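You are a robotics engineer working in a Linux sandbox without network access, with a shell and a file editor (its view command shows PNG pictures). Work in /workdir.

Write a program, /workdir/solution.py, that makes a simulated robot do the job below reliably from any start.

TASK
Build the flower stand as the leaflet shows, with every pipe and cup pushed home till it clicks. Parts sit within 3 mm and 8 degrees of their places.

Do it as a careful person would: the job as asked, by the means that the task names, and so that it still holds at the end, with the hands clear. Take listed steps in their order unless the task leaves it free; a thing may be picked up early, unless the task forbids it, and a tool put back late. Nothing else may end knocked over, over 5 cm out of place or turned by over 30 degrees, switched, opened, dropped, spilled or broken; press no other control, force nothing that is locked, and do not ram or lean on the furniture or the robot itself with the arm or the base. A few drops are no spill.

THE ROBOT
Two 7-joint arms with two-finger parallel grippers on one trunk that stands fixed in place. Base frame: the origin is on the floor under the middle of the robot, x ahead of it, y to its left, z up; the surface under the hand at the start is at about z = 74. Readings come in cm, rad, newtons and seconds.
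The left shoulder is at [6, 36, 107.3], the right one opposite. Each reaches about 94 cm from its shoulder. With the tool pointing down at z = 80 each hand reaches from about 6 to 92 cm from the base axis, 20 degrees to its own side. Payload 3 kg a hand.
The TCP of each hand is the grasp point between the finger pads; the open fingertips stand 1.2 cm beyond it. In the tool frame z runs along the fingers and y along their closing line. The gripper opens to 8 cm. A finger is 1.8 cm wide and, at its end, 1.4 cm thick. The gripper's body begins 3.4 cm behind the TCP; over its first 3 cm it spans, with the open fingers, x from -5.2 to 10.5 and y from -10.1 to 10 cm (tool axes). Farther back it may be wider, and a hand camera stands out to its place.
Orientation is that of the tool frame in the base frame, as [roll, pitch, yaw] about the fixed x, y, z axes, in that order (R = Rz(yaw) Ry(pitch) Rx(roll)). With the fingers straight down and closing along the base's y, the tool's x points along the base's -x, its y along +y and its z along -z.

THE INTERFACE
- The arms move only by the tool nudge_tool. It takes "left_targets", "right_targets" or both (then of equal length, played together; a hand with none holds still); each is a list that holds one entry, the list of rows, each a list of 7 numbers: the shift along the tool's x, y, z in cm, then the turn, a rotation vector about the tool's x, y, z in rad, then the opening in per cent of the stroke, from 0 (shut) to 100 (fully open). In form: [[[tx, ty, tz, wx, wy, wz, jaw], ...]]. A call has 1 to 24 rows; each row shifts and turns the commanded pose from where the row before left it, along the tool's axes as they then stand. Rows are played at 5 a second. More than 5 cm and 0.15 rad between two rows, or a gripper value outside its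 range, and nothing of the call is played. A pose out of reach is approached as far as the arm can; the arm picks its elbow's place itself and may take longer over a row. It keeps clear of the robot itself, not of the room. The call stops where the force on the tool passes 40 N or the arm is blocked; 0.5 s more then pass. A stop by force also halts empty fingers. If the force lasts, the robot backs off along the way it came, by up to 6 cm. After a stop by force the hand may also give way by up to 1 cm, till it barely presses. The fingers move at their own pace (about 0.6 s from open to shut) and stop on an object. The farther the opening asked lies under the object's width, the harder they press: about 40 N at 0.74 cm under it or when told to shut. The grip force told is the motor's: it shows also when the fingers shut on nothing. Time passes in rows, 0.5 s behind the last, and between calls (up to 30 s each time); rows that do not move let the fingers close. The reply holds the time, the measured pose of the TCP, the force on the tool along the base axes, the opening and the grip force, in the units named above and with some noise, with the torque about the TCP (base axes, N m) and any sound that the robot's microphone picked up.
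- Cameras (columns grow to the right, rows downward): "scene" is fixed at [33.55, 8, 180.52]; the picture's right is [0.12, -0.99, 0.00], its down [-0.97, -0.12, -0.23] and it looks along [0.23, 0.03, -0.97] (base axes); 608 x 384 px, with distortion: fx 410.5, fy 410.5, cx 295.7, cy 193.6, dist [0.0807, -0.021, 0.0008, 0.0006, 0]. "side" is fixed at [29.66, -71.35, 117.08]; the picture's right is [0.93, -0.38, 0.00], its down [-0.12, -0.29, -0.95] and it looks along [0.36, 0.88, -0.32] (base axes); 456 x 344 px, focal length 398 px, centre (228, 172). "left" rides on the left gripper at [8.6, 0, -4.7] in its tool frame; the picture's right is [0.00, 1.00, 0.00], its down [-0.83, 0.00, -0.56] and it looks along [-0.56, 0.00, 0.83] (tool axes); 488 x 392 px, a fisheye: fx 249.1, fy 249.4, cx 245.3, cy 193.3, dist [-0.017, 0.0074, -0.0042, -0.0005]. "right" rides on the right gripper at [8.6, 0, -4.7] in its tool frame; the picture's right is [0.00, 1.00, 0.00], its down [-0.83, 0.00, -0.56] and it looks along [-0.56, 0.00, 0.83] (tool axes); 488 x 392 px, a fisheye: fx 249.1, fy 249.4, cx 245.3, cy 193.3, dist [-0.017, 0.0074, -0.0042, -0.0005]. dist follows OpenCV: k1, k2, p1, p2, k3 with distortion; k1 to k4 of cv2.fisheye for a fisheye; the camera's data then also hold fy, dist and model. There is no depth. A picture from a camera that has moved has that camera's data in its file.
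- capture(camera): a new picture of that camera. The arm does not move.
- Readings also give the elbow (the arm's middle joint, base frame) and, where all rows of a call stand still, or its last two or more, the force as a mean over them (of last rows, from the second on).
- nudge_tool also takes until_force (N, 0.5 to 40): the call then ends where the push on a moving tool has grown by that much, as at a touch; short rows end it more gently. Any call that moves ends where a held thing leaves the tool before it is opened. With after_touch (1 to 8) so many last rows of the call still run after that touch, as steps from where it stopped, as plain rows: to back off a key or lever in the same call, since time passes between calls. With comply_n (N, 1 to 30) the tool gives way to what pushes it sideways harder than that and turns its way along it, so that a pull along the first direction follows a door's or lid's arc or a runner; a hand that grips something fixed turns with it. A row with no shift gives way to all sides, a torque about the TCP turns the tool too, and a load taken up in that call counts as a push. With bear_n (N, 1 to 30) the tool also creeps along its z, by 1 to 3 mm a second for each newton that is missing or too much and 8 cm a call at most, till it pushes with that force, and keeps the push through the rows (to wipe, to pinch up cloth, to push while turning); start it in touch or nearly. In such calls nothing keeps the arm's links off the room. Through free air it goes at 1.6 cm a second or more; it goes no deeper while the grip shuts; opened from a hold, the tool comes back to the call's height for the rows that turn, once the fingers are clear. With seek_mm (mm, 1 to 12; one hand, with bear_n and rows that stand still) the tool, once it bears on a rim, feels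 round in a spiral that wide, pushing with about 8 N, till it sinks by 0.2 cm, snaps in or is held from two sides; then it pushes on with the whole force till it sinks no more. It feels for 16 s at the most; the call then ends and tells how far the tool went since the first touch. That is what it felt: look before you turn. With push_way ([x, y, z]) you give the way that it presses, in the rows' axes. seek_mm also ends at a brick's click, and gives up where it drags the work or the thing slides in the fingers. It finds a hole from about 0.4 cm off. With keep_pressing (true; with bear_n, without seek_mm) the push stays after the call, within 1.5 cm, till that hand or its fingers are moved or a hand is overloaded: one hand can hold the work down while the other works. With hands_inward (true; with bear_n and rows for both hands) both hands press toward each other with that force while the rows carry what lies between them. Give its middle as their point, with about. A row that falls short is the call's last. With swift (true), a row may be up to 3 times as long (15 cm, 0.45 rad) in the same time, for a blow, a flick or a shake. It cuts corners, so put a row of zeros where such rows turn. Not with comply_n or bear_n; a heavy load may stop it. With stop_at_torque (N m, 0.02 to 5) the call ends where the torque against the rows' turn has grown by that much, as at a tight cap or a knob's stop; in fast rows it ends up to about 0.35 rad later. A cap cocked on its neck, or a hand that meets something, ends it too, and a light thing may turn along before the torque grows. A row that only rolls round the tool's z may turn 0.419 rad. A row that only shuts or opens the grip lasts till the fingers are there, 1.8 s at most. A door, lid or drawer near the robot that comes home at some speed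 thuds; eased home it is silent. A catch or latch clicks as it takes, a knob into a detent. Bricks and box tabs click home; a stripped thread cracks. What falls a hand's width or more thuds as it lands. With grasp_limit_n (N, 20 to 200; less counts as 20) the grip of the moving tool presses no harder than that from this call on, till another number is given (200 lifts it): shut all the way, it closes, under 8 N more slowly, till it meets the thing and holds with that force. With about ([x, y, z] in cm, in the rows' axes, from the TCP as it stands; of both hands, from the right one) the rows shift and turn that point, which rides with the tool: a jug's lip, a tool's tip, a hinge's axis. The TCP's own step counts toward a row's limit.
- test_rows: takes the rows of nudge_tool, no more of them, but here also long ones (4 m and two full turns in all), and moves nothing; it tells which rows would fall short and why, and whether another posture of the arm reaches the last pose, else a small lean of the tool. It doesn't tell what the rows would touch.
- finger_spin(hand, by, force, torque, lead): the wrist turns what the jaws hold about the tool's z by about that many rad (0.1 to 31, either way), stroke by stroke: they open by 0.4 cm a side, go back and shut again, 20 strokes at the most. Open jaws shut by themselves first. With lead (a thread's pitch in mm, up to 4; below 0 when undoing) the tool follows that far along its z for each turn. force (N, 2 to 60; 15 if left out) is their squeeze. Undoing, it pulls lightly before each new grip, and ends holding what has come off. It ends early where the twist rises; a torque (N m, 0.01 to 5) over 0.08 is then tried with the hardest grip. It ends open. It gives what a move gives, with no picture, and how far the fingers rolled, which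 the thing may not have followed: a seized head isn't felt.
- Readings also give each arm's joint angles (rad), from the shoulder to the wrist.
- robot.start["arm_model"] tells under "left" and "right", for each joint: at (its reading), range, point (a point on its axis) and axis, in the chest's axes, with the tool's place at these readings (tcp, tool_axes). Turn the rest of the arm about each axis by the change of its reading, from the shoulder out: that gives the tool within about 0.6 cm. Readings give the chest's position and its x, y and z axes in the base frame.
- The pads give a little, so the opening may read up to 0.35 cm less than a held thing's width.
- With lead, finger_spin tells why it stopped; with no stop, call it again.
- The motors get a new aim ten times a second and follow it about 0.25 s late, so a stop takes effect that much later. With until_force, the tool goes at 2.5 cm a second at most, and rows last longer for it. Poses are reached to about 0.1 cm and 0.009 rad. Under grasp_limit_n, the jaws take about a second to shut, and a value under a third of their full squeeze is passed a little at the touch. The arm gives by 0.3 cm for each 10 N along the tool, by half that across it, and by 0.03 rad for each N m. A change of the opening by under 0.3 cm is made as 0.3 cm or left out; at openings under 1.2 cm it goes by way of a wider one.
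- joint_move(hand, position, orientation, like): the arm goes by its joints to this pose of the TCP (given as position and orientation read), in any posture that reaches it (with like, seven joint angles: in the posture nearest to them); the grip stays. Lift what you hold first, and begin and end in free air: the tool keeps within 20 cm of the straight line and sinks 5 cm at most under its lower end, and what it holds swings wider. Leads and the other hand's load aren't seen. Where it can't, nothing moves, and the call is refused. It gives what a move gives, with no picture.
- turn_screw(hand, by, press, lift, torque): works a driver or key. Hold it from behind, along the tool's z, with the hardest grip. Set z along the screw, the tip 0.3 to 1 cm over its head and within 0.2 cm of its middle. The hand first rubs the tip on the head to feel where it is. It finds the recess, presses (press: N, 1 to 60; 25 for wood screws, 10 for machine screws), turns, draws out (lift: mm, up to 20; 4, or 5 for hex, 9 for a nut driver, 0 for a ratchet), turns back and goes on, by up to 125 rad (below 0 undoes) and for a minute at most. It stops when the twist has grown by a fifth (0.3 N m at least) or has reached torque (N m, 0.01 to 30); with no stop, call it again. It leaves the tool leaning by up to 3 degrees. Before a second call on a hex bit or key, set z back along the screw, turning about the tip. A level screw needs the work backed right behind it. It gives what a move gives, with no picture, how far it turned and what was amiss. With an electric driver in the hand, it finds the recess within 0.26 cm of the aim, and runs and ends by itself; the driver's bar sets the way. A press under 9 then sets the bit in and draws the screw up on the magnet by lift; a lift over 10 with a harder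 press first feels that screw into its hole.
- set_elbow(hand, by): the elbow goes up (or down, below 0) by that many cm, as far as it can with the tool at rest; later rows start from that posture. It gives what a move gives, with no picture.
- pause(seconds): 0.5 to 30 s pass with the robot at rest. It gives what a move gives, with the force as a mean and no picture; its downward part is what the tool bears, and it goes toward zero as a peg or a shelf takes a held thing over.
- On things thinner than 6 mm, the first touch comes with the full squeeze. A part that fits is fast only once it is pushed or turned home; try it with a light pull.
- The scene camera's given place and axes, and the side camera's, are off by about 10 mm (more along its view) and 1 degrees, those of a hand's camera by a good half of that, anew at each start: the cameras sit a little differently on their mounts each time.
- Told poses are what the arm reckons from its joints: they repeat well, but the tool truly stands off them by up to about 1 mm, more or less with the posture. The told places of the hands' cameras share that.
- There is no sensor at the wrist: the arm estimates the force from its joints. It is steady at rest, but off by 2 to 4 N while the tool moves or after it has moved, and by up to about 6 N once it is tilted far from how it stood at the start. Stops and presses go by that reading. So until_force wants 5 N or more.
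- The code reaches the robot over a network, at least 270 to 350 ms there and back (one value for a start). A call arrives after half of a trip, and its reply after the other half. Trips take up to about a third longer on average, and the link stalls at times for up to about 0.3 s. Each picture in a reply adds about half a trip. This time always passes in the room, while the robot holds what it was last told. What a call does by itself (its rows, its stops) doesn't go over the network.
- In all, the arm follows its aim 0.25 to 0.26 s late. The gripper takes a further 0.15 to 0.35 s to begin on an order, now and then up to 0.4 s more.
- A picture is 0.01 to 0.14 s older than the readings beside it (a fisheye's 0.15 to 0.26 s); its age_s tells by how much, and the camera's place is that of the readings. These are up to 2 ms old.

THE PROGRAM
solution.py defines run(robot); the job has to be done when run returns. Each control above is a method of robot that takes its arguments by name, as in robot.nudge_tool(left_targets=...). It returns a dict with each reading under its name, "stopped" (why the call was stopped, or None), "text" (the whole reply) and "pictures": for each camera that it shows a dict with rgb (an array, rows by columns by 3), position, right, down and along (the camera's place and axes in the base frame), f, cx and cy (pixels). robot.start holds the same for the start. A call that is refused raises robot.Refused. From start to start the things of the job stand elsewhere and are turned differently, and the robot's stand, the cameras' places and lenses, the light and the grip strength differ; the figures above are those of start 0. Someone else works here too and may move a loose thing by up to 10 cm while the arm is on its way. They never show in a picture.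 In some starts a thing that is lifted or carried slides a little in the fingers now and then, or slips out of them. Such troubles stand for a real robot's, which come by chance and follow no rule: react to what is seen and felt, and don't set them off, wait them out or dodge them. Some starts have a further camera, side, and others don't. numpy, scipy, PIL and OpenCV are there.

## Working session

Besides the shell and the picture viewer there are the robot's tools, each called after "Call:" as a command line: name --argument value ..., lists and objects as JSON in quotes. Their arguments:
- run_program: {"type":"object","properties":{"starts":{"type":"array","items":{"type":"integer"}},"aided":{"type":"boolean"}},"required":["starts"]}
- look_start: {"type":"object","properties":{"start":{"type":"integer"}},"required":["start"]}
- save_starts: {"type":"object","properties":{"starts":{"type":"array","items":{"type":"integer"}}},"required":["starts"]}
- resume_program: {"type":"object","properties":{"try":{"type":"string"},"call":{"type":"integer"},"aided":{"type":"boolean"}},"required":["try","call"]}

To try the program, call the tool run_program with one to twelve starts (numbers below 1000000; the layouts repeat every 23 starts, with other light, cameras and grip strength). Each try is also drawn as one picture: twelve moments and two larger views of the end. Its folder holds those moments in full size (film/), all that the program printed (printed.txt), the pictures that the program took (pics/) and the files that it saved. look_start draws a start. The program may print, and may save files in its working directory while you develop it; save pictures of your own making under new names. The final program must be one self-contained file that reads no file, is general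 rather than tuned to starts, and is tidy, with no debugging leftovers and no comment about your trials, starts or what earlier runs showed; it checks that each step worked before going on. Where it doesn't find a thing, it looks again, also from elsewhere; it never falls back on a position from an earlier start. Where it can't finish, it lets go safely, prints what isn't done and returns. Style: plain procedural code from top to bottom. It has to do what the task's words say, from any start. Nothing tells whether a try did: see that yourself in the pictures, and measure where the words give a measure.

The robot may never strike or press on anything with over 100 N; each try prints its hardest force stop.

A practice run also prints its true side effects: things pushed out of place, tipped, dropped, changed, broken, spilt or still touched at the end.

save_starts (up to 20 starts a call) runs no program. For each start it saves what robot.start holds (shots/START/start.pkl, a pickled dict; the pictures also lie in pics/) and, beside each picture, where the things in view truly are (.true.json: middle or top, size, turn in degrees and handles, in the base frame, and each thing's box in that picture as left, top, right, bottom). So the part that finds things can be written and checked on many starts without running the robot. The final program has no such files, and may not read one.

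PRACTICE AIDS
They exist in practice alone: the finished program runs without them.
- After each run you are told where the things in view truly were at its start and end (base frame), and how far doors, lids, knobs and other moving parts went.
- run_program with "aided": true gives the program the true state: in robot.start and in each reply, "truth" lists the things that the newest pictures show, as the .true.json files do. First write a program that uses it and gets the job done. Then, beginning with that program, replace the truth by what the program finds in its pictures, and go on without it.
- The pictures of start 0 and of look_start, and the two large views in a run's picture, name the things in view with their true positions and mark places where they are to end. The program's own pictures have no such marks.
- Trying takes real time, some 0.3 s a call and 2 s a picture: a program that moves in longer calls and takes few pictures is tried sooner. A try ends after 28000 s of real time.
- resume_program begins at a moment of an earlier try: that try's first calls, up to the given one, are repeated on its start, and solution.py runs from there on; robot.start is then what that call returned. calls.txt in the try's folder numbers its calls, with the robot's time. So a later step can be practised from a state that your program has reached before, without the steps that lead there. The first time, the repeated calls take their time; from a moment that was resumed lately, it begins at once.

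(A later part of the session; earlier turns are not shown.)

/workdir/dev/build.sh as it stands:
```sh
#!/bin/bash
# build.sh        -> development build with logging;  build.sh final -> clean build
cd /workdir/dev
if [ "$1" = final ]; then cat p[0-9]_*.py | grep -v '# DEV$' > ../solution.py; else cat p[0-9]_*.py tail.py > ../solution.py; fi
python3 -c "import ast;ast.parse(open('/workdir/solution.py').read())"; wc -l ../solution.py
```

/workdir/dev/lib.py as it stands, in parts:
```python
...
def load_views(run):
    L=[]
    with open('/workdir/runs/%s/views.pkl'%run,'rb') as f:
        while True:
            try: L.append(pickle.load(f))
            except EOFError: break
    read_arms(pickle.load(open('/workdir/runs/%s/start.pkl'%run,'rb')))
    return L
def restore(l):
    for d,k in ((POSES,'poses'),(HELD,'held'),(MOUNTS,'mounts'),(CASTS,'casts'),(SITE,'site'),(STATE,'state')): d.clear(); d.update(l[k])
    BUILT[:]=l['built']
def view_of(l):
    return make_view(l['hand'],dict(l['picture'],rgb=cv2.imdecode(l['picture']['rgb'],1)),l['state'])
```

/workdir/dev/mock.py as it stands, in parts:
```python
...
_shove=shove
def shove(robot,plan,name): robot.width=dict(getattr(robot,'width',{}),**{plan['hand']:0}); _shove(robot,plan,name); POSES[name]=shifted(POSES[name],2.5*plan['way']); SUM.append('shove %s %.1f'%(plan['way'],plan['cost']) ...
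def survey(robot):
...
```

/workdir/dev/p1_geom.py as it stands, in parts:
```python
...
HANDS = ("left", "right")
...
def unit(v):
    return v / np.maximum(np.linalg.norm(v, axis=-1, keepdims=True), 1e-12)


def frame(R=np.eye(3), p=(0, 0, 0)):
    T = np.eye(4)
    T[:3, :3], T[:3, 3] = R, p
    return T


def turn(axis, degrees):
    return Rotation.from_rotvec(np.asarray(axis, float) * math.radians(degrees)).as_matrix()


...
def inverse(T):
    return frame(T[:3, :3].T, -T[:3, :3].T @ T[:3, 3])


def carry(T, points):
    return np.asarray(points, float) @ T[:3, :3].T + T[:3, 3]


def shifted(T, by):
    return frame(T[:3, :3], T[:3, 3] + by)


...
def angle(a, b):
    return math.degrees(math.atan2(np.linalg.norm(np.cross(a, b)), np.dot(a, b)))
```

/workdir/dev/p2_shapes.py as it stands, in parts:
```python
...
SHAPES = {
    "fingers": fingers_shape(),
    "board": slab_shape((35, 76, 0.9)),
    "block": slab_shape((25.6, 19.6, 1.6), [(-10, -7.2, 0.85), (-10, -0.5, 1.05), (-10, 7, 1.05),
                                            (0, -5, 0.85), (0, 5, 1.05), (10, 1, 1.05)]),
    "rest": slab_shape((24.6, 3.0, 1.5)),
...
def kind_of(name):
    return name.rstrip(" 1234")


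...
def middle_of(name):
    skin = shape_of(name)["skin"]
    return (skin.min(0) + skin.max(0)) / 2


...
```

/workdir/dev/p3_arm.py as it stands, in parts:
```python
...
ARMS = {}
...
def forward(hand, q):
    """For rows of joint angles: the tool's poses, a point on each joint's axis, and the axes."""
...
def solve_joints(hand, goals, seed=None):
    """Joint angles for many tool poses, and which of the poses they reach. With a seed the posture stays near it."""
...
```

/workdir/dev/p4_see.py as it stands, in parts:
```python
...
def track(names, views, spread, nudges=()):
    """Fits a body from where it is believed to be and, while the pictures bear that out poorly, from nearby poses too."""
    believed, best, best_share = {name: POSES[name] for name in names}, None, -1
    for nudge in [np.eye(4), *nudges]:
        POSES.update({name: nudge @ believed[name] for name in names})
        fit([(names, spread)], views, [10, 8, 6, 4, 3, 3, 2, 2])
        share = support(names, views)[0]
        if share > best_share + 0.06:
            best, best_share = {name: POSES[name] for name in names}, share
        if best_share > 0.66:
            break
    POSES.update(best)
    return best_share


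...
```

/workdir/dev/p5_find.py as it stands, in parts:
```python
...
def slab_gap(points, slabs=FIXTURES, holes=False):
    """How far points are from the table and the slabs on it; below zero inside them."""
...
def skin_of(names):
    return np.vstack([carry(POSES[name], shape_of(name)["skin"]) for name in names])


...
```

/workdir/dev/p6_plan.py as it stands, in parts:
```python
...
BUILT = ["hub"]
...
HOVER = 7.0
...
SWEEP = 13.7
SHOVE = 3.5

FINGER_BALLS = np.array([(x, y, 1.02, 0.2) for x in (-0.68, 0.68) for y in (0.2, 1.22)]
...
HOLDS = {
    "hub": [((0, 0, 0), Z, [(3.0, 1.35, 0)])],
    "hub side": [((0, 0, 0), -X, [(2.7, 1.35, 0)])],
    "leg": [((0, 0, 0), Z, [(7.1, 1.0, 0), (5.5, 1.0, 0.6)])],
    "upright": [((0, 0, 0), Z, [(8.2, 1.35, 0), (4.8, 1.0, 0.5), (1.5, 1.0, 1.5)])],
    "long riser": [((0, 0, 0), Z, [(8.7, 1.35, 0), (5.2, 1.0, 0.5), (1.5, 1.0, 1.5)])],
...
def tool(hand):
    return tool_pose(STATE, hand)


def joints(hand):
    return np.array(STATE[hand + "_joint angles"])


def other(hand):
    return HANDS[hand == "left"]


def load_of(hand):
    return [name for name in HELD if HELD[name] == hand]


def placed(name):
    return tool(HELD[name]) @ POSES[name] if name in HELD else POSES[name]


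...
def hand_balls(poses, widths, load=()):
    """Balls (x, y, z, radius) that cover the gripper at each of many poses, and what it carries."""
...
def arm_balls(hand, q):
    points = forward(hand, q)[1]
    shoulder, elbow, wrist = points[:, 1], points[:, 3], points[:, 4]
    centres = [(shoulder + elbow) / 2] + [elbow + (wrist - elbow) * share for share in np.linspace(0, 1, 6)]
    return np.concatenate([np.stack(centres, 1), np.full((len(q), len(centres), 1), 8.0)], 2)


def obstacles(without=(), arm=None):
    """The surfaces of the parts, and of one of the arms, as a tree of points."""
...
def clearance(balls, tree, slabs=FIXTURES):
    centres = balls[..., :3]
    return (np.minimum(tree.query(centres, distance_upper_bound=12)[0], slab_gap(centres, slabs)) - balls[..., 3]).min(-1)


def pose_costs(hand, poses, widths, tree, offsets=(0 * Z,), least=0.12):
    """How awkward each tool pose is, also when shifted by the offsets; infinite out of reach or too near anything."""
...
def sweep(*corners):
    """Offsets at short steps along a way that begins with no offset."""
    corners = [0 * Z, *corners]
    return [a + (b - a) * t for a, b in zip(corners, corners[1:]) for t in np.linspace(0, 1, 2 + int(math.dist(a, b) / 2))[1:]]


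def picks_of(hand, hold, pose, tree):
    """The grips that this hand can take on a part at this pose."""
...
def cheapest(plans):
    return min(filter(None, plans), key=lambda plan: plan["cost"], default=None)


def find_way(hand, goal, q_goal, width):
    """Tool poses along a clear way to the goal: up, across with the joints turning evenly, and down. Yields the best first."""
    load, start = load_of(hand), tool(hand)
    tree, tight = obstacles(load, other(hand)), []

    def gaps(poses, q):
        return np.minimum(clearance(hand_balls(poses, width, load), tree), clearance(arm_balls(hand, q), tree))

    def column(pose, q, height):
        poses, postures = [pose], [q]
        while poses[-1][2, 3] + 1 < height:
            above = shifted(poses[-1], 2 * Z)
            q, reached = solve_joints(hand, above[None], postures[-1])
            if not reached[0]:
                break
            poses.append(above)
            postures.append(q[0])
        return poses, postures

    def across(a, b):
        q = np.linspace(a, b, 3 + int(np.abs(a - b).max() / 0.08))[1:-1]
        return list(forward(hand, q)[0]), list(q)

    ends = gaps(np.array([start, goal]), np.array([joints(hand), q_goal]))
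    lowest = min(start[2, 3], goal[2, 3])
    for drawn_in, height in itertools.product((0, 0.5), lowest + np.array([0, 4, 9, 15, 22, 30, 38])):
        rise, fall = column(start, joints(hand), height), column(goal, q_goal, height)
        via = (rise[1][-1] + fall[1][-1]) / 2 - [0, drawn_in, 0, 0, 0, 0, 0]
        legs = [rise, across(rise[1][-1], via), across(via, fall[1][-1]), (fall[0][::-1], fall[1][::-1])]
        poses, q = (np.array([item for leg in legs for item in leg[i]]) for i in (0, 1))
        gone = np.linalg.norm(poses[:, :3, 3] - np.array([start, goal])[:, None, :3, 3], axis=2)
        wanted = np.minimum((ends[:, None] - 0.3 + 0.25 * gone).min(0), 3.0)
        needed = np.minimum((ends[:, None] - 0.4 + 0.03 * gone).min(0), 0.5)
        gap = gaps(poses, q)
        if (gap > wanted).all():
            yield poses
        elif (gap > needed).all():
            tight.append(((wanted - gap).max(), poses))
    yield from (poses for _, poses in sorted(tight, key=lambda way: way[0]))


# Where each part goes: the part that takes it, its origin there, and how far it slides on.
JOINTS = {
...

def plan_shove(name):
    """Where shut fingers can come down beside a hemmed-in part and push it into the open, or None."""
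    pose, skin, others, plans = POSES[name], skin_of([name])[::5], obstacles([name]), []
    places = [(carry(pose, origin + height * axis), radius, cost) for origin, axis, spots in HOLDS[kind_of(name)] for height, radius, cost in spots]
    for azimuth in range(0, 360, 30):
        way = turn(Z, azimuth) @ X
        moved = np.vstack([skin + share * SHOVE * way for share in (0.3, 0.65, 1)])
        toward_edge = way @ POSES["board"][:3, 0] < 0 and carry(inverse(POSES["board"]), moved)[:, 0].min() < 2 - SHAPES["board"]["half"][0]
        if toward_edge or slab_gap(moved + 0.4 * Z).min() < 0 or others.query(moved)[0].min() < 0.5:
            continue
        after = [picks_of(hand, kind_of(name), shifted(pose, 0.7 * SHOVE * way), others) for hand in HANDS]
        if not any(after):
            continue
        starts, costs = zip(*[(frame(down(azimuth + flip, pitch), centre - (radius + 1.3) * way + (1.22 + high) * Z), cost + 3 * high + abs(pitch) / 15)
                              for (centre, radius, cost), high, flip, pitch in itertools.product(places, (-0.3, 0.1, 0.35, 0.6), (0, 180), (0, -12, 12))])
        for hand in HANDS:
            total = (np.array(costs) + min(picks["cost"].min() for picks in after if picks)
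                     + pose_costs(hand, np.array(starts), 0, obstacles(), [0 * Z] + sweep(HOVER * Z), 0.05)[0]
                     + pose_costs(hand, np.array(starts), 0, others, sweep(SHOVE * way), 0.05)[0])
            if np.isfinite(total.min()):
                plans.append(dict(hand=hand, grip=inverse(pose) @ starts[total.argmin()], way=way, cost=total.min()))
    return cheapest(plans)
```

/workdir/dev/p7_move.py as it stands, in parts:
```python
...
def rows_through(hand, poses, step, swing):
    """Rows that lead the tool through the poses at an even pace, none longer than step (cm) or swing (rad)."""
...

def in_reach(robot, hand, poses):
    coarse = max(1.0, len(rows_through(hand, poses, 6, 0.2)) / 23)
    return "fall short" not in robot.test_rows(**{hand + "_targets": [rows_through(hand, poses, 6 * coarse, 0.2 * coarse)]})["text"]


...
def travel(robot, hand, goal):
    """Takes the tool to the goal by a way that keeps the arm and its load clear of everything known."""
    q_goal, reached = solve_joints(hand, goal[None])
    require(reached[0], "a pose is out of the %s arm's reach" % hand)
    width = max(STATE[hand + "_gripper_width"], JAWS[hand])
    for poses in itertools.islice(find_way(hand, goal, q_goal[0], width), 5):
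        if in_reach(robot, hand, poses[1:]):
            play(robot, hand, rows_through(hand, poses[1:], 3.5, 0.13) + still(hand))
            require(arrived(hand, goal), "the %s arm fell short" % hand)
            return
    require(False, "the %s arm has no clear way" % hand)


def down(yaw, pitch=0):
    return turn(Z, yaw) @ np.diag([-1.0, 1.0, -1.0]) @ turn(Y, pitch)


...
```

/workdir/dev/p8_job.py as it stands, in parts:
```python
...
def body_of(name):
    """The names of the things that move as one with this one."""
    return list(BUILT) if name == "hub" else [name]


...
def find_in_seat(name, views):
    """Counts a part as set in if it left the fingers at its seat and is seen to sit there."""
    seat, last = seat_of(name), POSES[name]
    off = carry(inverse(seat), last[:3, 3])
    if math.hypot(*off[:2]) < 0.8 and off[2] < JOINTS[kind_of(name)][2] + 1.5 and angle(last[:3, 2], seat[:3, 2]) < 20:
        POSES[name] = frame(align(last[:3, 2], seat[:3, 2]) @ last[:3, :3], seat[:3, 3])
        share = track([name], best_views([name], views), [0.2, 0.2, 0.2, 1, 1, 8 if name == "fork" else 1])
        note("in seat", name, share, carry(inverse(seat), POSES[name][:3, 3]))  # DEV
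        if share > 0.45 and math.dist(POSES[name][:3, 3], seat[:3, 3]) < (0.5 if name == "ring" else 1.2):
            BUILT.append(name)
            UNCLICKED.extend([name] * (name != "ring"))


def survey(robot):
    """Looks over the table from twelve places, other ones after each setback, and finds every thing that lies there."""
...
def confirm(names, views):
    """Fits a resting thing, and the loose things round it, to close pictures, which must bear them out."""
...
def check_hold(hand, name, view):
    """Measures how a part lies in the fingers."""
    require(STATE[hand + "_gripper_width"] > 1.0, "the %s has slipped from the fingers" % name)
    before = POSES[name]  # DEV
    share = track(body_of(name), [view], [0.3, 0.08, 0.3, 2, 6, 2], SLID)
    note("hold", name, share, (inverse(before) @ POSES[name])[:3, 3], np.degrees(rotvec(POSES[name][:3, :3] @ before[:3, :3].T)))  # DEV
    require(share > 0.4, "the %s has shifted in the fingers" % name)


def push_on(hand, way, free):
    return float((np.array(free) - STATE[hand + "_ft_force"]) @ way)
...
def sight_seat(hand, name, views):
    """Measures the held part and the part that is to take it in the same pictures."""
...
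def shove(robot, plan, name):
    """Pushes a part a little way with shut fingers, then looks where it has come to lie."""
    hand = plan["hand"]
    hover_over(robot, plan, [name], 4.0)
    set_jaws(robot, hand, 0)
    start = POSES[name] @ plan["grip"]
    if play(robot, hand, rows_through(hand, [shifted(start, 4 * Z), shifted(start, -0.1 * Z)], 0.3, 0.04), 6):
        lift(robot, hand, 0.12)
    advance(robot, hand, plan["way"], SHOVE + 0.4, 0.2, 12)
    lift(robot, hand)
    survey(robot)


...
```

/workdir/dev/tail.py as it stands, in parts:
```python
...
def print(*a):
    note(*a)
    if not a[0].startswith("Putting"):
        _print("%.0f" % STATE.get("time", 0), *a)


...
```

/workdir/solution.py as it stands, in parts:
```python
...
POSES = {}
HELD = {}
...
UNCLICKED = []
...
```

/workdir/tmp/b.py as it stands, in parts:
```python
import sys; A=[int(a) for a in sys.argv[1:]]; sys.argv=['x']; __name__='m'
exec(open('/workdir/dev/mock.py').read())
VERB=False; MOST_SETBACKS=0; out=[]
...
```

View /workdir/tmp/a.png

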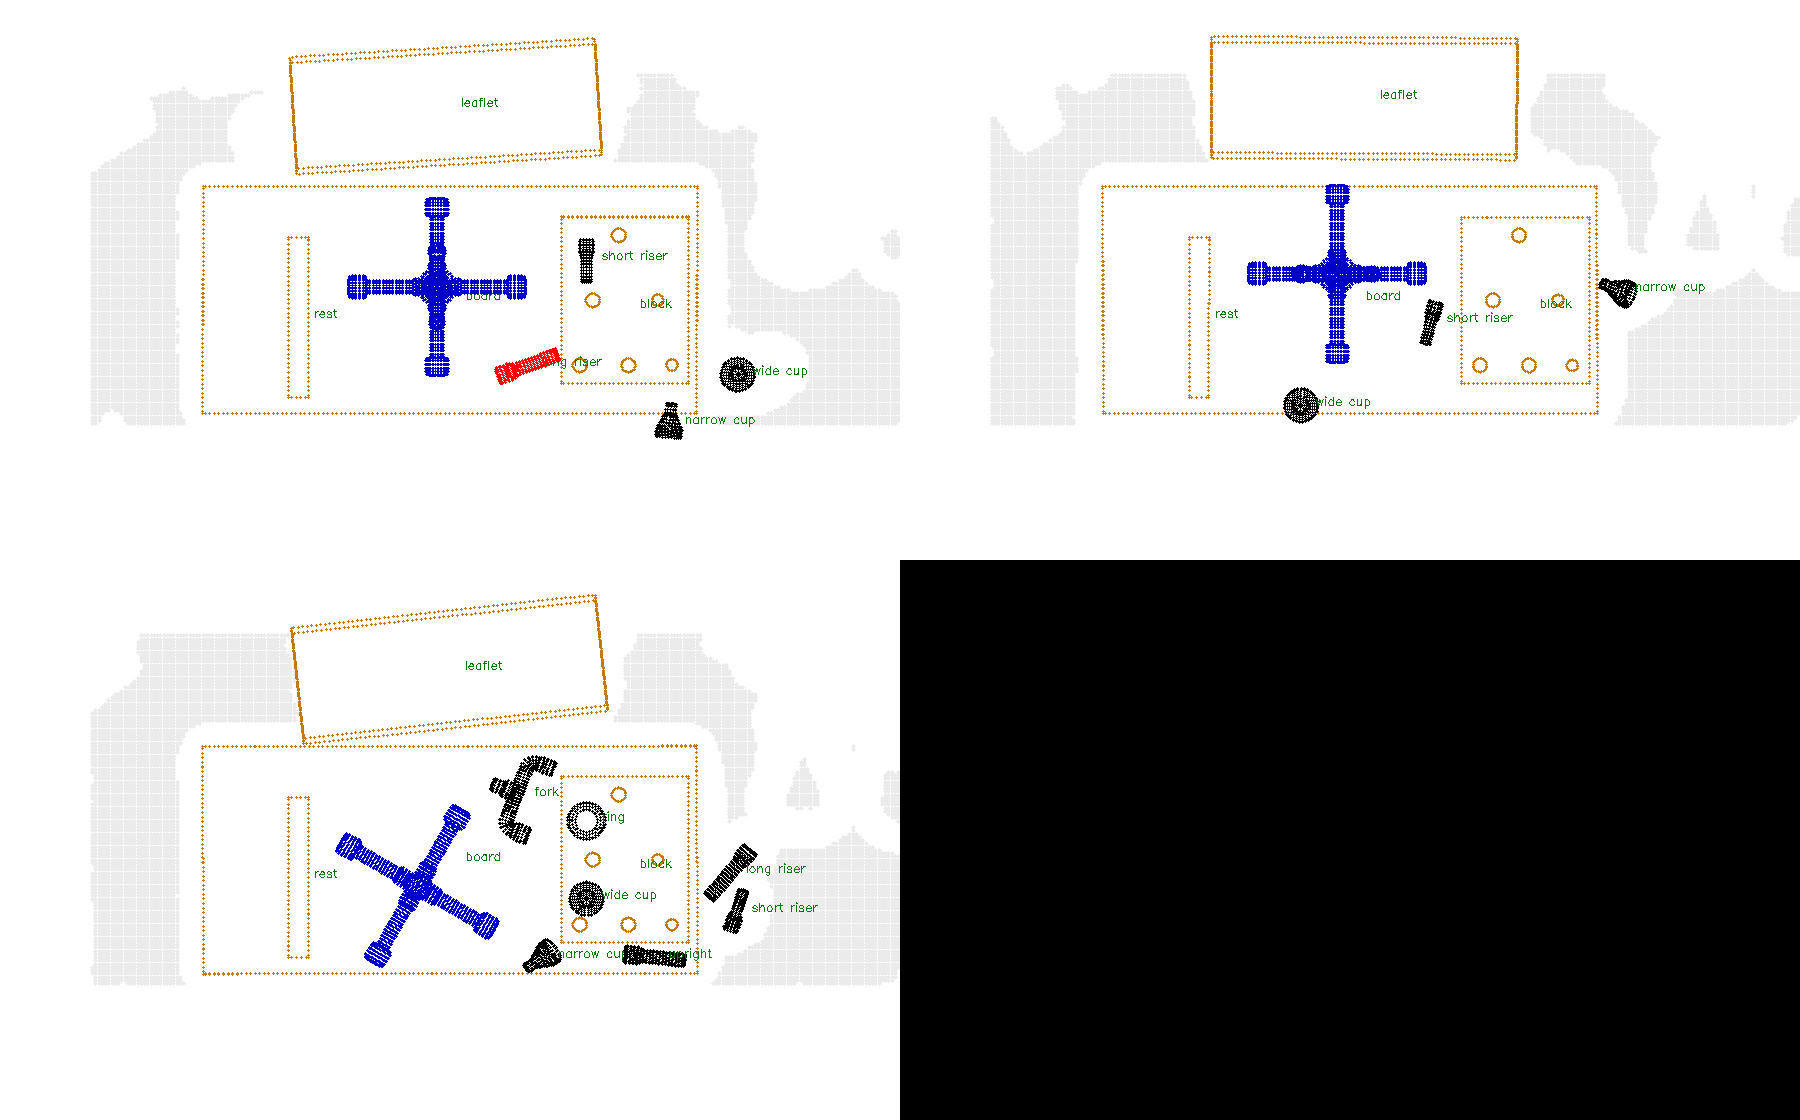

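```bash
cd /workdir/dev; python3 - <<'EOF'
p='/workdir/dev/p6_plan.py'; s=open(p).read()
a=s.index('def find_way'); b=s.index('# Where each part goes')
s=s[:a]+'''def find_way(hand, goal, q_goal, width):
    """Tool poses along clear ways to the goal, the best first: straight out, across with the joints turning evenly, and straight in."""
    load, start = load_of(hand), tool(hand)
    tree, tight = obstacles(load, other(hand)), []

    def gaps(poses, q):
        return np.minimum(clearance(hand_balls(poses, width, load), tree), clearance(arm_balls(hand, q), tree))

    def shortfall(poses, q):
        """How far a stretch falls short of a comfortable clearance; infinite if it is too close."""
        gone, gap = np.linalg.norm(poses[:, :3, 3] - np.array([start, goal])[:, None, :3, 3], axis=2), gaps(poses, q)
        if (gap < np.minimum((ends - 0.4 + 0.03 * gone).min(0), 0.5)).any():
            return np.inf
        return (np.minimum((ends - 0.3 + 0.25 * gone).min(0), 3.0) - gap).max()

    def exits(pose, q):
        """Straight stretches that lead away from a pose: each as its cost, its shortfall, its poses and the last posture."""
        palm = carry(pose, -8 * Z)
        aside = [unit((towards - palm) * [1, 1, 0]) for towards in (ARMS[hand]["points"][0], 2 * palm - placed("hub")[:3, 3] if "hub" in POSES else palm)]
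        found = [(0, -1, [pose], q)]
        for way, extra in zip([Z, -pose[:3, 2], unit(aside[0] + 0.7 * Z), unit(aside[1] + 0.7 * Z)], (0, 6, 8, 8)):
            poses, posture, worst = [pose], q, -1
            for length in range(2, 38, 2):
                poses = poses + [shifted(pose, length * way)]
                (posture,), (reached,) = solve_joints(hand, poses[-1][None], posture)
                worst = max(worst, shortfall(poses[-1][None], posture[None])) if reached else np.inf
                if np.isinf(worst):
                    break
                if length in ((4, 8, 14, 20, 28, 36) if extra == 0 else (8, 16, 26)):
                    found.append((length + extra, worst, poses, posture))
        return found

    def across(a, b, drawn_in):
        via = (a + b) / 2 - [0, drawn_in, 0, 0, 0, 0, 0]
        q = np.vstack([np.linspace(c, d, 3 + int(np.abs(c - d).max() / 0.08))[1:] for c, d in ((a, via), (via, b))])
        return forward(hand, q)[0], q

    ends = gaps(np.array([start, goal]), np.array([joints(hand), q_goal]))[:, None]
    direct = across(joints(hand), q_goal, 0)
    if shortfall(*direct) <= 0:
        yield np.array([*direct[0][:-1], goal])
    choices = itertools.product(exits(start, joints(hand)), exits(goal, q_goal), (0, 0.4))
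    for out, back, drawn_in in sorted(choices, key=lambda way: way[0][0] + way[1][0] + 50 * way[2] + 15 * max(way[0][1], way[1][1], 0)):
        poses, q = across(out[3], back[3], drawn_in)
        lack, way = shortfall(poses, q), np.array([*out[2][1:], *poses[:-1], *back[2][::-1]])
        if lack <= max(out[1], back[1], 0):
            yield way
        elif np.isfinite(lack):
            tight.append((lack, way))
    yield from (way for _, way in sorted(tight, key=lambda way: way[0]))


'''+s[b:]
a=s.index('def plan_shove')
s=s[:a]+'''def plan_shove(name):
    """Where shut fingers can come down beside a hemmed-in part and push it into the open, or None."""
    pose, skin, others, plans = POSES[name], skin_of([name]), obstacles([name]), []
    board, middle = POSES["board"], carry(pose, middle_of(name))
    centres = [carry(pose, origin + height * axis) for origin, axis, places in HOLDS[kind_of(name)] for height, _, _ in places]
    for azimuth in math.degrees(math.atan2(board[1, 0], board[0, 0])) + np.arange(0, 360, 30):
        way, after = turn(Z, azimuth) @ X, []
        for distance in (1.8, 3.5, 5.5, 8, 11):
            moved, forward_by = skin[::5] + distance * way, way @ board[:3, 0]
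            at_edge = forward_by < -0.1 and carry(inverse(board), middle + distance * way)[0] < 1.5 - SHAPES["board"]["half"][0]
            if at_edge or slab_gap(moved + 0.4 * Z).min() < 0 or others.query(moved)[0].min() < 0.4:
                break
            after = [picks["cost"].min() for hand in HANDS if (picks := picks_of(hand, kind_of(name), shifted(pose, 0.8 * distance * way), others))]
            if after:
                break
        if not after:
            continue
        starts, costs = [], []
        for centre, high, flip, pitch in itertools.product(centres, (-0.3, 0.1, 0.35, 0.6), (0, 180), (0, -12, 12)):
            behind = ((skin - centre)[np.abs((skin - centre) @ np.cross(Z, way)) < 1.4] @ way).min()
            starts.append(frame(down(azimuth + flip, pitch), centre + (behind - 1.3) * way + (1.22 + high) * Z))
            costs.append(3 * high + abs(pitch) / 15 + distance / 4 + min(after) / 2 + max(-forward_by, 0))
        for hand in HANDS:
            total = (costs + pose_costs(hand, np.array(starts), 0, obstacles(), [0 * Z] + sweep(HOVER * Z), 0.05)[0]
                     + pose_costs(hand, np.array(starts), 0, others, sweep(distance * way), 0.05)[0])
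            if np.isfinite(total.min()):
                plans.append(dict(hand=hand, grip=inverse(pose) @ starts[total.argmin()], way=way, distance=distance, cost=total.min()))
    return cheapest(plans)
'''
s=s.replace('SHOVE = 3.5\n','')
open(p,'w').write(s)
p='/workdir/dev/p8_job.py'; s=open(p).read()
s=s.replace('SHOVE + 0.4','plan["distance"] + 0.4')
open(p,'w').write(s)
p='/workdir/dev/p7_move.py'; s=open(p).read()
s=s.replace('in_reach(robot, hand, poses[1:])','in_reach(robot, hand, poses)').replace('rows_through(hand, poses[1:], 3.5, 0.13)','rows_through(hand, poses, 3.5, 0.13)').replace('q_goal[0], width), 5)','q_goal[0], width), 12)')
open(p,'w').write(s)
p='/workdir/dev/mock.py'; s=open(p).read()
s=s.replace("2.5*plan['way']); SUM.append('shove %s %.1f'%(plan['way'],plan['cost']))","plan['distance']*plan['way']); SUM.append('shove %s %.1f %.1f'%(plan['way'],plan['distance'],plan['cost']))")
open(p,'w').write(s)
EOF
(timeout 550 python3 mock.py 9 2 8 10 11 12 13 > ../tmp/m1.txt 2>&1 &) ; timeout 550 python3 mock.py 5 16 22 14 17 18 3 > ../tmp/m2.txt 2>&1; sleep 20; cat ../tmp/m1.txt ../tmp/m2.txt | sed 's/\[   !! out of reach\]/!/g' | cut -c1-400
```

```text
9 cpu 46 robot 629 calls 209 site [-2.  4.] 60 | ri:3.0 > hu.0.3 > hu:1.0 le.1.7 up:1.0 ri.1.6 fo:0.3 fo:0.5 lo:2.5 na:3.0 > [Pushing the short riser into the open.] shove [-0.  1.  0.] 1.8 3.9 sh.1.6 wi:0.4 na:1.1
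2 cpu 41 robot 682 calls 225 site [-4.  5.] 60 | lo.4.4 > up.3.3 > fo:4.8 > hu.0.4 > hu:1.0 le.0.8 up.1.4 ri.2.3 fo:2.1 fo.0.5 lo.1.9 sh.3.6 wi:0.4 na:3.6 > na.1.1
8 cpu 53 robot 636 calls 213 site [2. 1.] 90 | wi.1.0 > fo.3.9 > ri.3.4 > hu:0.3 > hu:1.0 le.0.7 up:2.1 ri.1.5 fo.1.5 fo.0.5 lo:1.7 sh.1.5 wi:0.3 na:0.7
10 cpu 49 robot 634 calls 212 site [2. 3.] 90 | wi.0.9 > up:2.7 > ri.3.3 > hu:0.3 > hu:1.0 le.0.9 up:1.2 ri.1.6 fo:1.1 fo.0.5 lo.1.6 sh:1.2 wi.0.3 na:0.9
11 cpu 39 robot 670 calls 222 site [-4.  3.] 90 | up:3.8 > lo:4.1 > sh:2.3 > hu.0.3 > hu:1.0 le.0.6 up:2.1 ri.4.1 fo:6.3 > fo:3.5 fo.0.5 lo:0.8 sh:0.9 wi:0.6 na:2.6
12 cpu 53 robot 621 calls 210 site [4. 1.] 90 | na:2.1 > up.2.9 > ri:3.1 > hu:0.4 > hu:1.0 le.1.6 up:1.2 ri:1.6 fo:0.3 fo:0.5 lo:0.9 sh:1.5 wi.0.4 na.0.5
5 cpu 39 robot 633 calls 208 site [2. 2.] 90 | up.2.5 > fo:2.9 > sh:2.6 > hu:0.3 > hu:1.0 le.1.0 up.0.9 ri.2.0 fo:1.5 fo.0.5 lo:1.2 sh:1.5 wi:0.4 na.1.8
16 cpu 41 robot 570 calls 192 site [4. 2.] 90 | ri:3.0 > hu:0.3 > hu:1.0 le.0.8 up:0.9 ri:1.6 fo:0.3 fo.0.5 lo.2.3 [Pushing the short riser into the open.] shove [-0.  1.  0.] 1.8 3.8 sh:1.4 wi.0.4 na:0.6
22 cpu 52 robot 653 calls 218 site [-4.  5.] 60 | wi:0.9 > ri:3.3 > hu.0.3 > hu:1.0 le.1.0 [Pushing the upright into the open.] shove [ 0. -1.  0.] 3.5 4.9 up:6.1 > up.1.0 ri:1.5 fo:3.2 fo.0.5 lo:1.0 sh:2.6 wi:0.4 na:0.5
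14 cpu 41 robot 559 calls 187 site [4. 4.] 60 | ri.3.4 > hu:0.3 > hu:1.0 le.1.1 up:0.8 ri.1.6 fo:0.4 fo.0.5 lo.1.8 sh.1.3 wi:0.5 na:0.8
17 cpu 47 robot 666 calls 218 site [-0.  1.] 90 | na:1.7 > sh.3.1 > ri.4.4 > hu.0.3 > hu:1.0 le.0.7 up:1.4 ri.1.6 fo:5.3 > fo:1.9 fo.0.5 lo:3.8 sh.1.2 wi:0.5 na:0.5
18 cpu 37 robot 598 calls 199 site [-4.  1.] 90 | na:1.8 > ri.5.2 > hu:0.3 > hu:1.1 le.0.6 up:2.3 ri.1.6 fo:5.0 fo.0.5 lo:1.9 sh:0.9 wi:0.4 na:1.7
3 cpu 41 robot 606 calls 203 site [ 0. -0.] 90 | na.2.2 > ri.3.4 > hu.0.3 > hu:1.0 le.0.7 up.0.7 ri.1.6 fo:1.8 fo.0.5 lo:0.8 sh:3.4 wi.0.4 na.0.5
```

```bash
cd /workdir; tail -1 tmp/m1.txt | cut -c1-200; cat > tmp/a.py <<'EOF'
exec(open('/workdir/dev/lib.py').read())
def note(*a): print(*[x if isinstance(x,str) else np.round(x,2) for x in a])
def park(*a): pass
L=load_views('011_start2')
t=time.time(); restore(L[50]); confirm(['upright'],[view_of(L[50])]); print(time.time()-t)
t=time.time(); restore(L[52]); sight_seat('left','upright',[view_of(L[52])]); print(time.time()-t)
restore(L[52]); POSES['upright']=frame(turn(Y,17),(0.5,0,0.8))@POSES['upright']; t=time.time(); check_hold('left','upright',view_of(L[52])); print(time.time()-t)
for run,first in (('011_start2',72),('011_start0',73),('011_start7',55)):
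    L=load_views(run); restore(L[first]); it=iter(L[first:]); UNCLICKED.clear()
    def look_at(*a): return view_of(next(it))
    t=time.time(); survey(None); print(BUILT,UNCLICKED,time.time()-t)
EOF
python3 tmp/a.py
```

```text
13 cpu 52 robot 700 calls 227 site [-4.  1.] 90 | wi:1.0 > up.3.3 > lo:3.9 > hu.0.3 > hu:1.0 le.0.8 up.0.8 ri.1.6 fo:5.7 > fo.1.6 fo.0.5 lo:2.1 sh.2.5 wi:0.3 na.1.6
confirm upright 0.86 [0.12 0.64 0.08]
0.055245399475097656
hold upright 0.95 [0.35 0.13 0.04] [-0.65 -0.89  1.03]
seat upright 0.84 [  0.81 100.  ] [75.99  7.87 78.72] [-0.05 -0.15 -0.07]
0.07754945755004883
hold upright 0.82 [1.06 0.09 0.15] [ -0.3  -10.12   0.52]
0.025083065032958984
in seat short riser 0.65 [-0.   -0.04  0.  ]
again block 0.77 hub 0.66 wide cup 0.67 narrow cup 0.83
['hub', 'leg 1', 'leg 2', 'leg 3', 'leg 4', 'upright', 'ring', 'fork', 'long riser', 'short riser'] ['short riser'] 1.2549428939819336
in seat long riser 0.62 [ 0.11 -0.04  0.  ]
again block 0.83 hub 0.67 wide cup 0.74 narrow cup 0.84 short riser 0.73
['hub', 'leg 1', 'leg 2', 'leg 3', 'leg 4', 'upright', 'ring', 'fork', 'long riser'] ['long riser'] 1.2871530055999756
in seat leg 4 0.45 [0.43 0.33 0.05]
again block 0.87 leg 4 0.26 hub 0.75 wide cup 0.74 narrow cup 0.82 ring 0.85 upright 0.71 fork 0.71 long riser 0.81 short riser 0.74
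found leg 4 0.85 [63.35 11.56 76.25] 86.28
['hub', 'leg 1', 'leg 2', 'leg 3'] [] 4.353454113006592
```

```bash
cd /workdir/dev; python3 - <<'EOF'
p='/workdir/dev/p8_job.py'; s=open(p).read()
s=s.replace('''    before = POSES[name]  # DEV
    share = track(body_of(name), [view], [0.3, 0.08, 0.3, 2, 6, 2], SLID)
''','''    before = POSES[name]  # DEV
    for _ in range(4):
        believed = POSES[name]
        share = track(body_of(name), [view], [0.3, 0.08, 0.3, 2, 6, 2], SLID)
        if angle(believed[:3, 2], POSES[name][:3, 2]) < 1.5:
            break
''')
s=s.replace('''        note("in seat", name, share, carry(inverse(seat), POSES[name][:3, 3]))  # DEV
        if share > 0.45 and math.dist(POSES[name][:3, 3], seat[:3, 3]) < (0.5 if name == "ring" else 1.2):
''','''        off = carry(inverse(seat), POSES[name][:3, 3])
        note("in seat", name, share, off)  # DEV
        if share > 0.48 and math.hypot(*off[:2]) < 0.3 and off[2] < (0.5 if name == "ring" else 1.2):
''')
open(p,'w').write(s)
EOF
cat > ../tmp/a.py <<'EOF'
exec(open('/workdir/dev/lib.py').read())
import re
log=[]
def note(*a): log.append(a)
rng=np.random.default_rng(1); res={}
for run in ('011_start7','011_start0'):
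  L=load_views(run); done=set()
  for l in open('/workdir/runs/%s/notes.txt'%run):
    m=re.search(r'v(\d+) hold (\D+?( \d)?) 0\.',l)
    if m and m.group(2) not in done and m.group(2)[:5] not in ('leg 2','leg 3','leg 4'):
        n,k=int(m.group(1)),m.group(2); done.add(k); restore(L[n]); v=view_of(L[n]); h=HELD[k]; check_hold(h,k,v); ref=POSES[k]; s0=log[-1][2]; out=[]
        for i in range(8):
            POSES[k]=frame(turn(Y,rng.uniform(-20,20)),(rng.uniform(-.8,.8),0,rng.uniform(-.8,.8)))@ref
            try: check_hold(h,k,v); out.append('%.1f/%.0f(%.2f)'%(math.dist(POSES[k][:3,3],ref[:3,3]),angle(POSES[k][:3,2],ref[:3,2]),log[-1][2]))
            except RuntimeError: out.append('lost')
        print(k,'%.2f'%s0,*out)
EOF
python3 ../tmp/a.py
```

```text
upright 0.95 0.0/0(0.95) 0.0/0(0.95) 0.0/0(0.95) 0.0/0(0.95) 0.0/0(0.95) 0.0/0(0.95) 0.0/0(0.95) 0.0/0(0.95)
ring 0.80 0.1/1(0.81) 0.1/0(0.76) 0.1/1(0.82) 0.1/0(0.74) 0.1/1(0.82) 0.1/1(0.82) 0.1/1(0.82) 0.1/1(0.82)
hub 0.69 0.0/0(0.69) 0.0/0(0.69) 0.0/0(0.69) 0.0/0(0.69) 0.0/0(0.69) 0.0/0(0.69) 0.0/0(0.69) 0.0/0(0.69)
leg 1 0.94 0.0/0(0.94) 0.0/0(0.94) 0.0/0(0.94) 0.0/1(0.94) 0.0/0(0.94) 0.0/0(0.94) 0.0/0(0.94) 0.0/0(0.94)
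fork 0.69 0.0/0(0.69) 0.0/0(0.69) 0.0/0(0.69) 0.0/0(0.69) 0.0/0(0.69) 0.0/0(0.69) 0.9/8(0.64) 0.0/0(0.69)
long riser 0.84 0.0/0(0.84) 0.0/0(0.84) 0.0/0(0.84) 0.0/0(0.84) 0.0/0(0.84) 0.0/0(0.84) 0.0/0(0.84) 0.0/0(0.84)
short riser 0.92 0.0/0(0.92) 1.6/10(0.73) 0.2/6(0.91) 0.1/3(0.92) 0.0/0(0.92) 0.0/2(0.92) 0.7/5(0.68) 0.0/2(0.92)
wide cup 0.84 0.0/0(0.84) 0.0/0(0.84) 0.0/0(0.84) 0.1/0(0.79) 0.0/0(0.84) 0.0/0(0.84) 0.0/0(0.84) 0.0/0(0.84)
narrow cup 0.88 0.0/0(0.88) 0.0/0(0.88) 0.0/0(0.88) 0.3/5(0.72) 0.0/0(0.88) 0.0/0(0.88) 0.0/0(0.88) 0.0/0(0.88)
wide cup 0.53 0.1/2(0.60) 0.2/2(0.56) 0.0/0(0.55) 0.0/0(0.57) 0.0/0(0.57) 0.1/0(0.52) 0.0/0(0.56) 0.1/2(0.55)
narrow cup 0.92 0.0/0(0.92) 0.0/0(0.92) 0.0/0(0.92) 0.0/0(0.92) 0.0/0(0.92) 0.1/6(0.79) 0.0/0(0.92) 0.0/0(0.92)
long riser 0.74 1.6/15(0.76) 2.6/18(0.69) 1.9/17(0.69) 0.2/0(0.73) 2.9/25(0.67) 1.6/14(0.75) 0.3/1(0.76) 0.2/0(0.73)
upright 0.96 0.0/0(0.96) 0.0/0(0.95) 0.1/0(0.95) 2.0/10(0.70) 0.0/0(0.95) 0.1/0(0.95) 0.1/0(0.95) 0.0/0(0.96)
ring 0.88 0.0/0(0.88) 0.0/0(0.88) 0.0/0(0.88) 0.0/0(0.88) 0.0/0(0.87) 0.0/0(0.88) 0.0/0(0.88) 0.0/0(0.87)
hub 0.68 0.0/0(0.68) 0.0/0(0.68) 0.0/0(0.68) 0.0/0(0.68) 0.0/0(0.68) 0.0/0(0.68) 0.0/0(0.68) 0.0/0(0.68)
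leg 1 0.92 0.0/1(0.93) 1.7/0(0.83) 0.0/1(0.93) 0.0/1(0.93) 0.0/0(0.92) 0.1/2(0.93) 1.7/0(0.86) 1.7/14(0.75)
fork 0.68 0.0/0(0.68) 0.0/0(0.69) 0.0/0(0.67) 0.0/0(0.69) 0.0/0(0.68) 0.0/0(0.69) 0.0/0(0.68) 0.0/0(0.68)
```

```bash
cd /workdir/dev; python3 - <<'EOF'
p='/workdir/dev/p4_see.py'; s=open(p).read()
s=s.replace("if best_share > 0.66:","if best_share > (0.88 if len(names) == 1 else 0.6):")
open(p,'w').write(s)
EOF
time python3 ../tmp/a.py; ./build.sh; free -m
```

```text
upright 0.95 0.0/0(0.95) 0.0/0(0.95) 0.0/0(0.95) 0.0/0(0.95) 0.0/0(0.95) 0.0/0(0.95) 0.0/0(0.95) 0.0/0(0.95)
ring 0.80 0.1/1(0.81) 0.1/0(0.77) 0.1/1(0.82) 0.1/1(0.82) 0.1/1(0.82) 0.1/1(0.82) 0.1/1(0.82) 0.1/1(0.83)
hub 0.69 0.0/0(0.69) 0.0/0(0.69) 0.0/0(0.70) 0.0/0(0.69) 0.0/0(0.70) 0.0/3(0.77) 0.0/0(0.69) 0.0/0(0.69)
leg 1 0.94 0.0/0(0.94) 0.0/0(0.94) 0.0/0(0.94) 0.0/1(0.94) 0.0/0(0.94) 0.0/0(0.94) 0.0/0(0.94) 0.0/0(0.94)
fork 0.69 0.0/0(0.69) 0.0/0(0.69) 0.0/0(0.68) 0.0/0(0.69) 0.0/0(0.69) 0.0/0(0.69) 0.0/0(0.69) 0.0/0(0.69)
long riser 0.84 0.0/0(0.84) 0.0/0(0.84) 0.0/0(0.84) 0.0/0(0.84) 0.0/0(0.84) 0.0/0(0.84) 0.0/0(0.85) 0.0/0(0.84)
short riser 0.92 0.0/0(0.92) 0.0/1(0.92) 0.0/1(0.92) 0.1/3(0.92) 0.0/0(0.92) 0.0/2(0.92) 0.0/2(0.92) 0.0/2(0.92)
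wide cup 0.84 0.0/0(0.84) 0.0/0(0.84) 0.0/0(0.84) 0.1/0(0.79) 0.0/0(0.84) 0.0/0(0.84) 0.0/0(0.84) 0.0/0(0.84)
narrow cup 0.88 0.0/0(0.88) 0.0/0(0.88) 0.0/0(0.88) 0.0/0(0.88) 0.0/0(0.88) 0.0/0(0.88) 0.0/0(0.89) 0.0/0(0.88)
wide cup 0.53 0.1/2(0.60) 0.2/2(0.56) 0.0/0(0.55) 0.0/0(0.57) 0.0/0(0.57) 0.1/0(0.52) 0.0/0(0.56) 0.1/2(0.55)
narrow cup 0.92 0.0/0(0.92) 0.0/0(0.92) 0.0/0(0.92) 0.0/0(0.92) 0.0/0(0.92) 0.0/0(0.92) 0.0/0(0.92) 0.0/0(0.92)
long riser 0.73 1.7/19(0.74) 0.5/1(0.78) 1.7/19(0.74) 3.8/38(0.73) 0.3/1(0.68) 1.9/15(0.69) 0.5/1(0.79) 1.6/14(0.75)
upright 0.96 0.0/0(0.96) 0.0/0(0.95) 0.2/0(0.95) 2.0/10(0.70) 0.0/0(0.95) 0.1/0(0.95) 0.1/0(0.95) 0.0/0(0.95)
ring 0.88 0.0/0(0.88) 0.0/0(0.88) 0.0/0(0.88) 0.0/0(0.88) 0.0/0(0.87) 0.0/0(0.88) 0.0/0(0.88) 0.0/0(0.87)
hub 0.68 0.0/0(0.68) 0.0/0(0.68) 0.0/3(0.78) 0.0/0(0.68) 0.0/0(0.68) 0.0/0(0.68) 0.0/0(0.68) 0.0/0(0.68)
leg 1 0.92 0.0/1(0.93) 0.0/1(0.93) 0.0/1(0.93) 0.0/1(0.93) 0.0/0(0.92) 0.1/2(0.93) 0.0/0(0.92) 0.0/1(0.93)
fork 0.68 0.0/0(0.69) 0.0/0(0.69) 0.0/0(0.67) 0.0/0(0.69) 0.0/0(0.68) 0.0/0(0.69) 0.0/0(0.69) 0.0/0(0.69)
1787 ../solution.py
               total        used        free      shared  buff/cache   available
Mem:            3984         345        3355          13         506        3638
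Swap:              0           0           0
real	1m12.006s
user	1m11.202s
sys	0m0.186s
```

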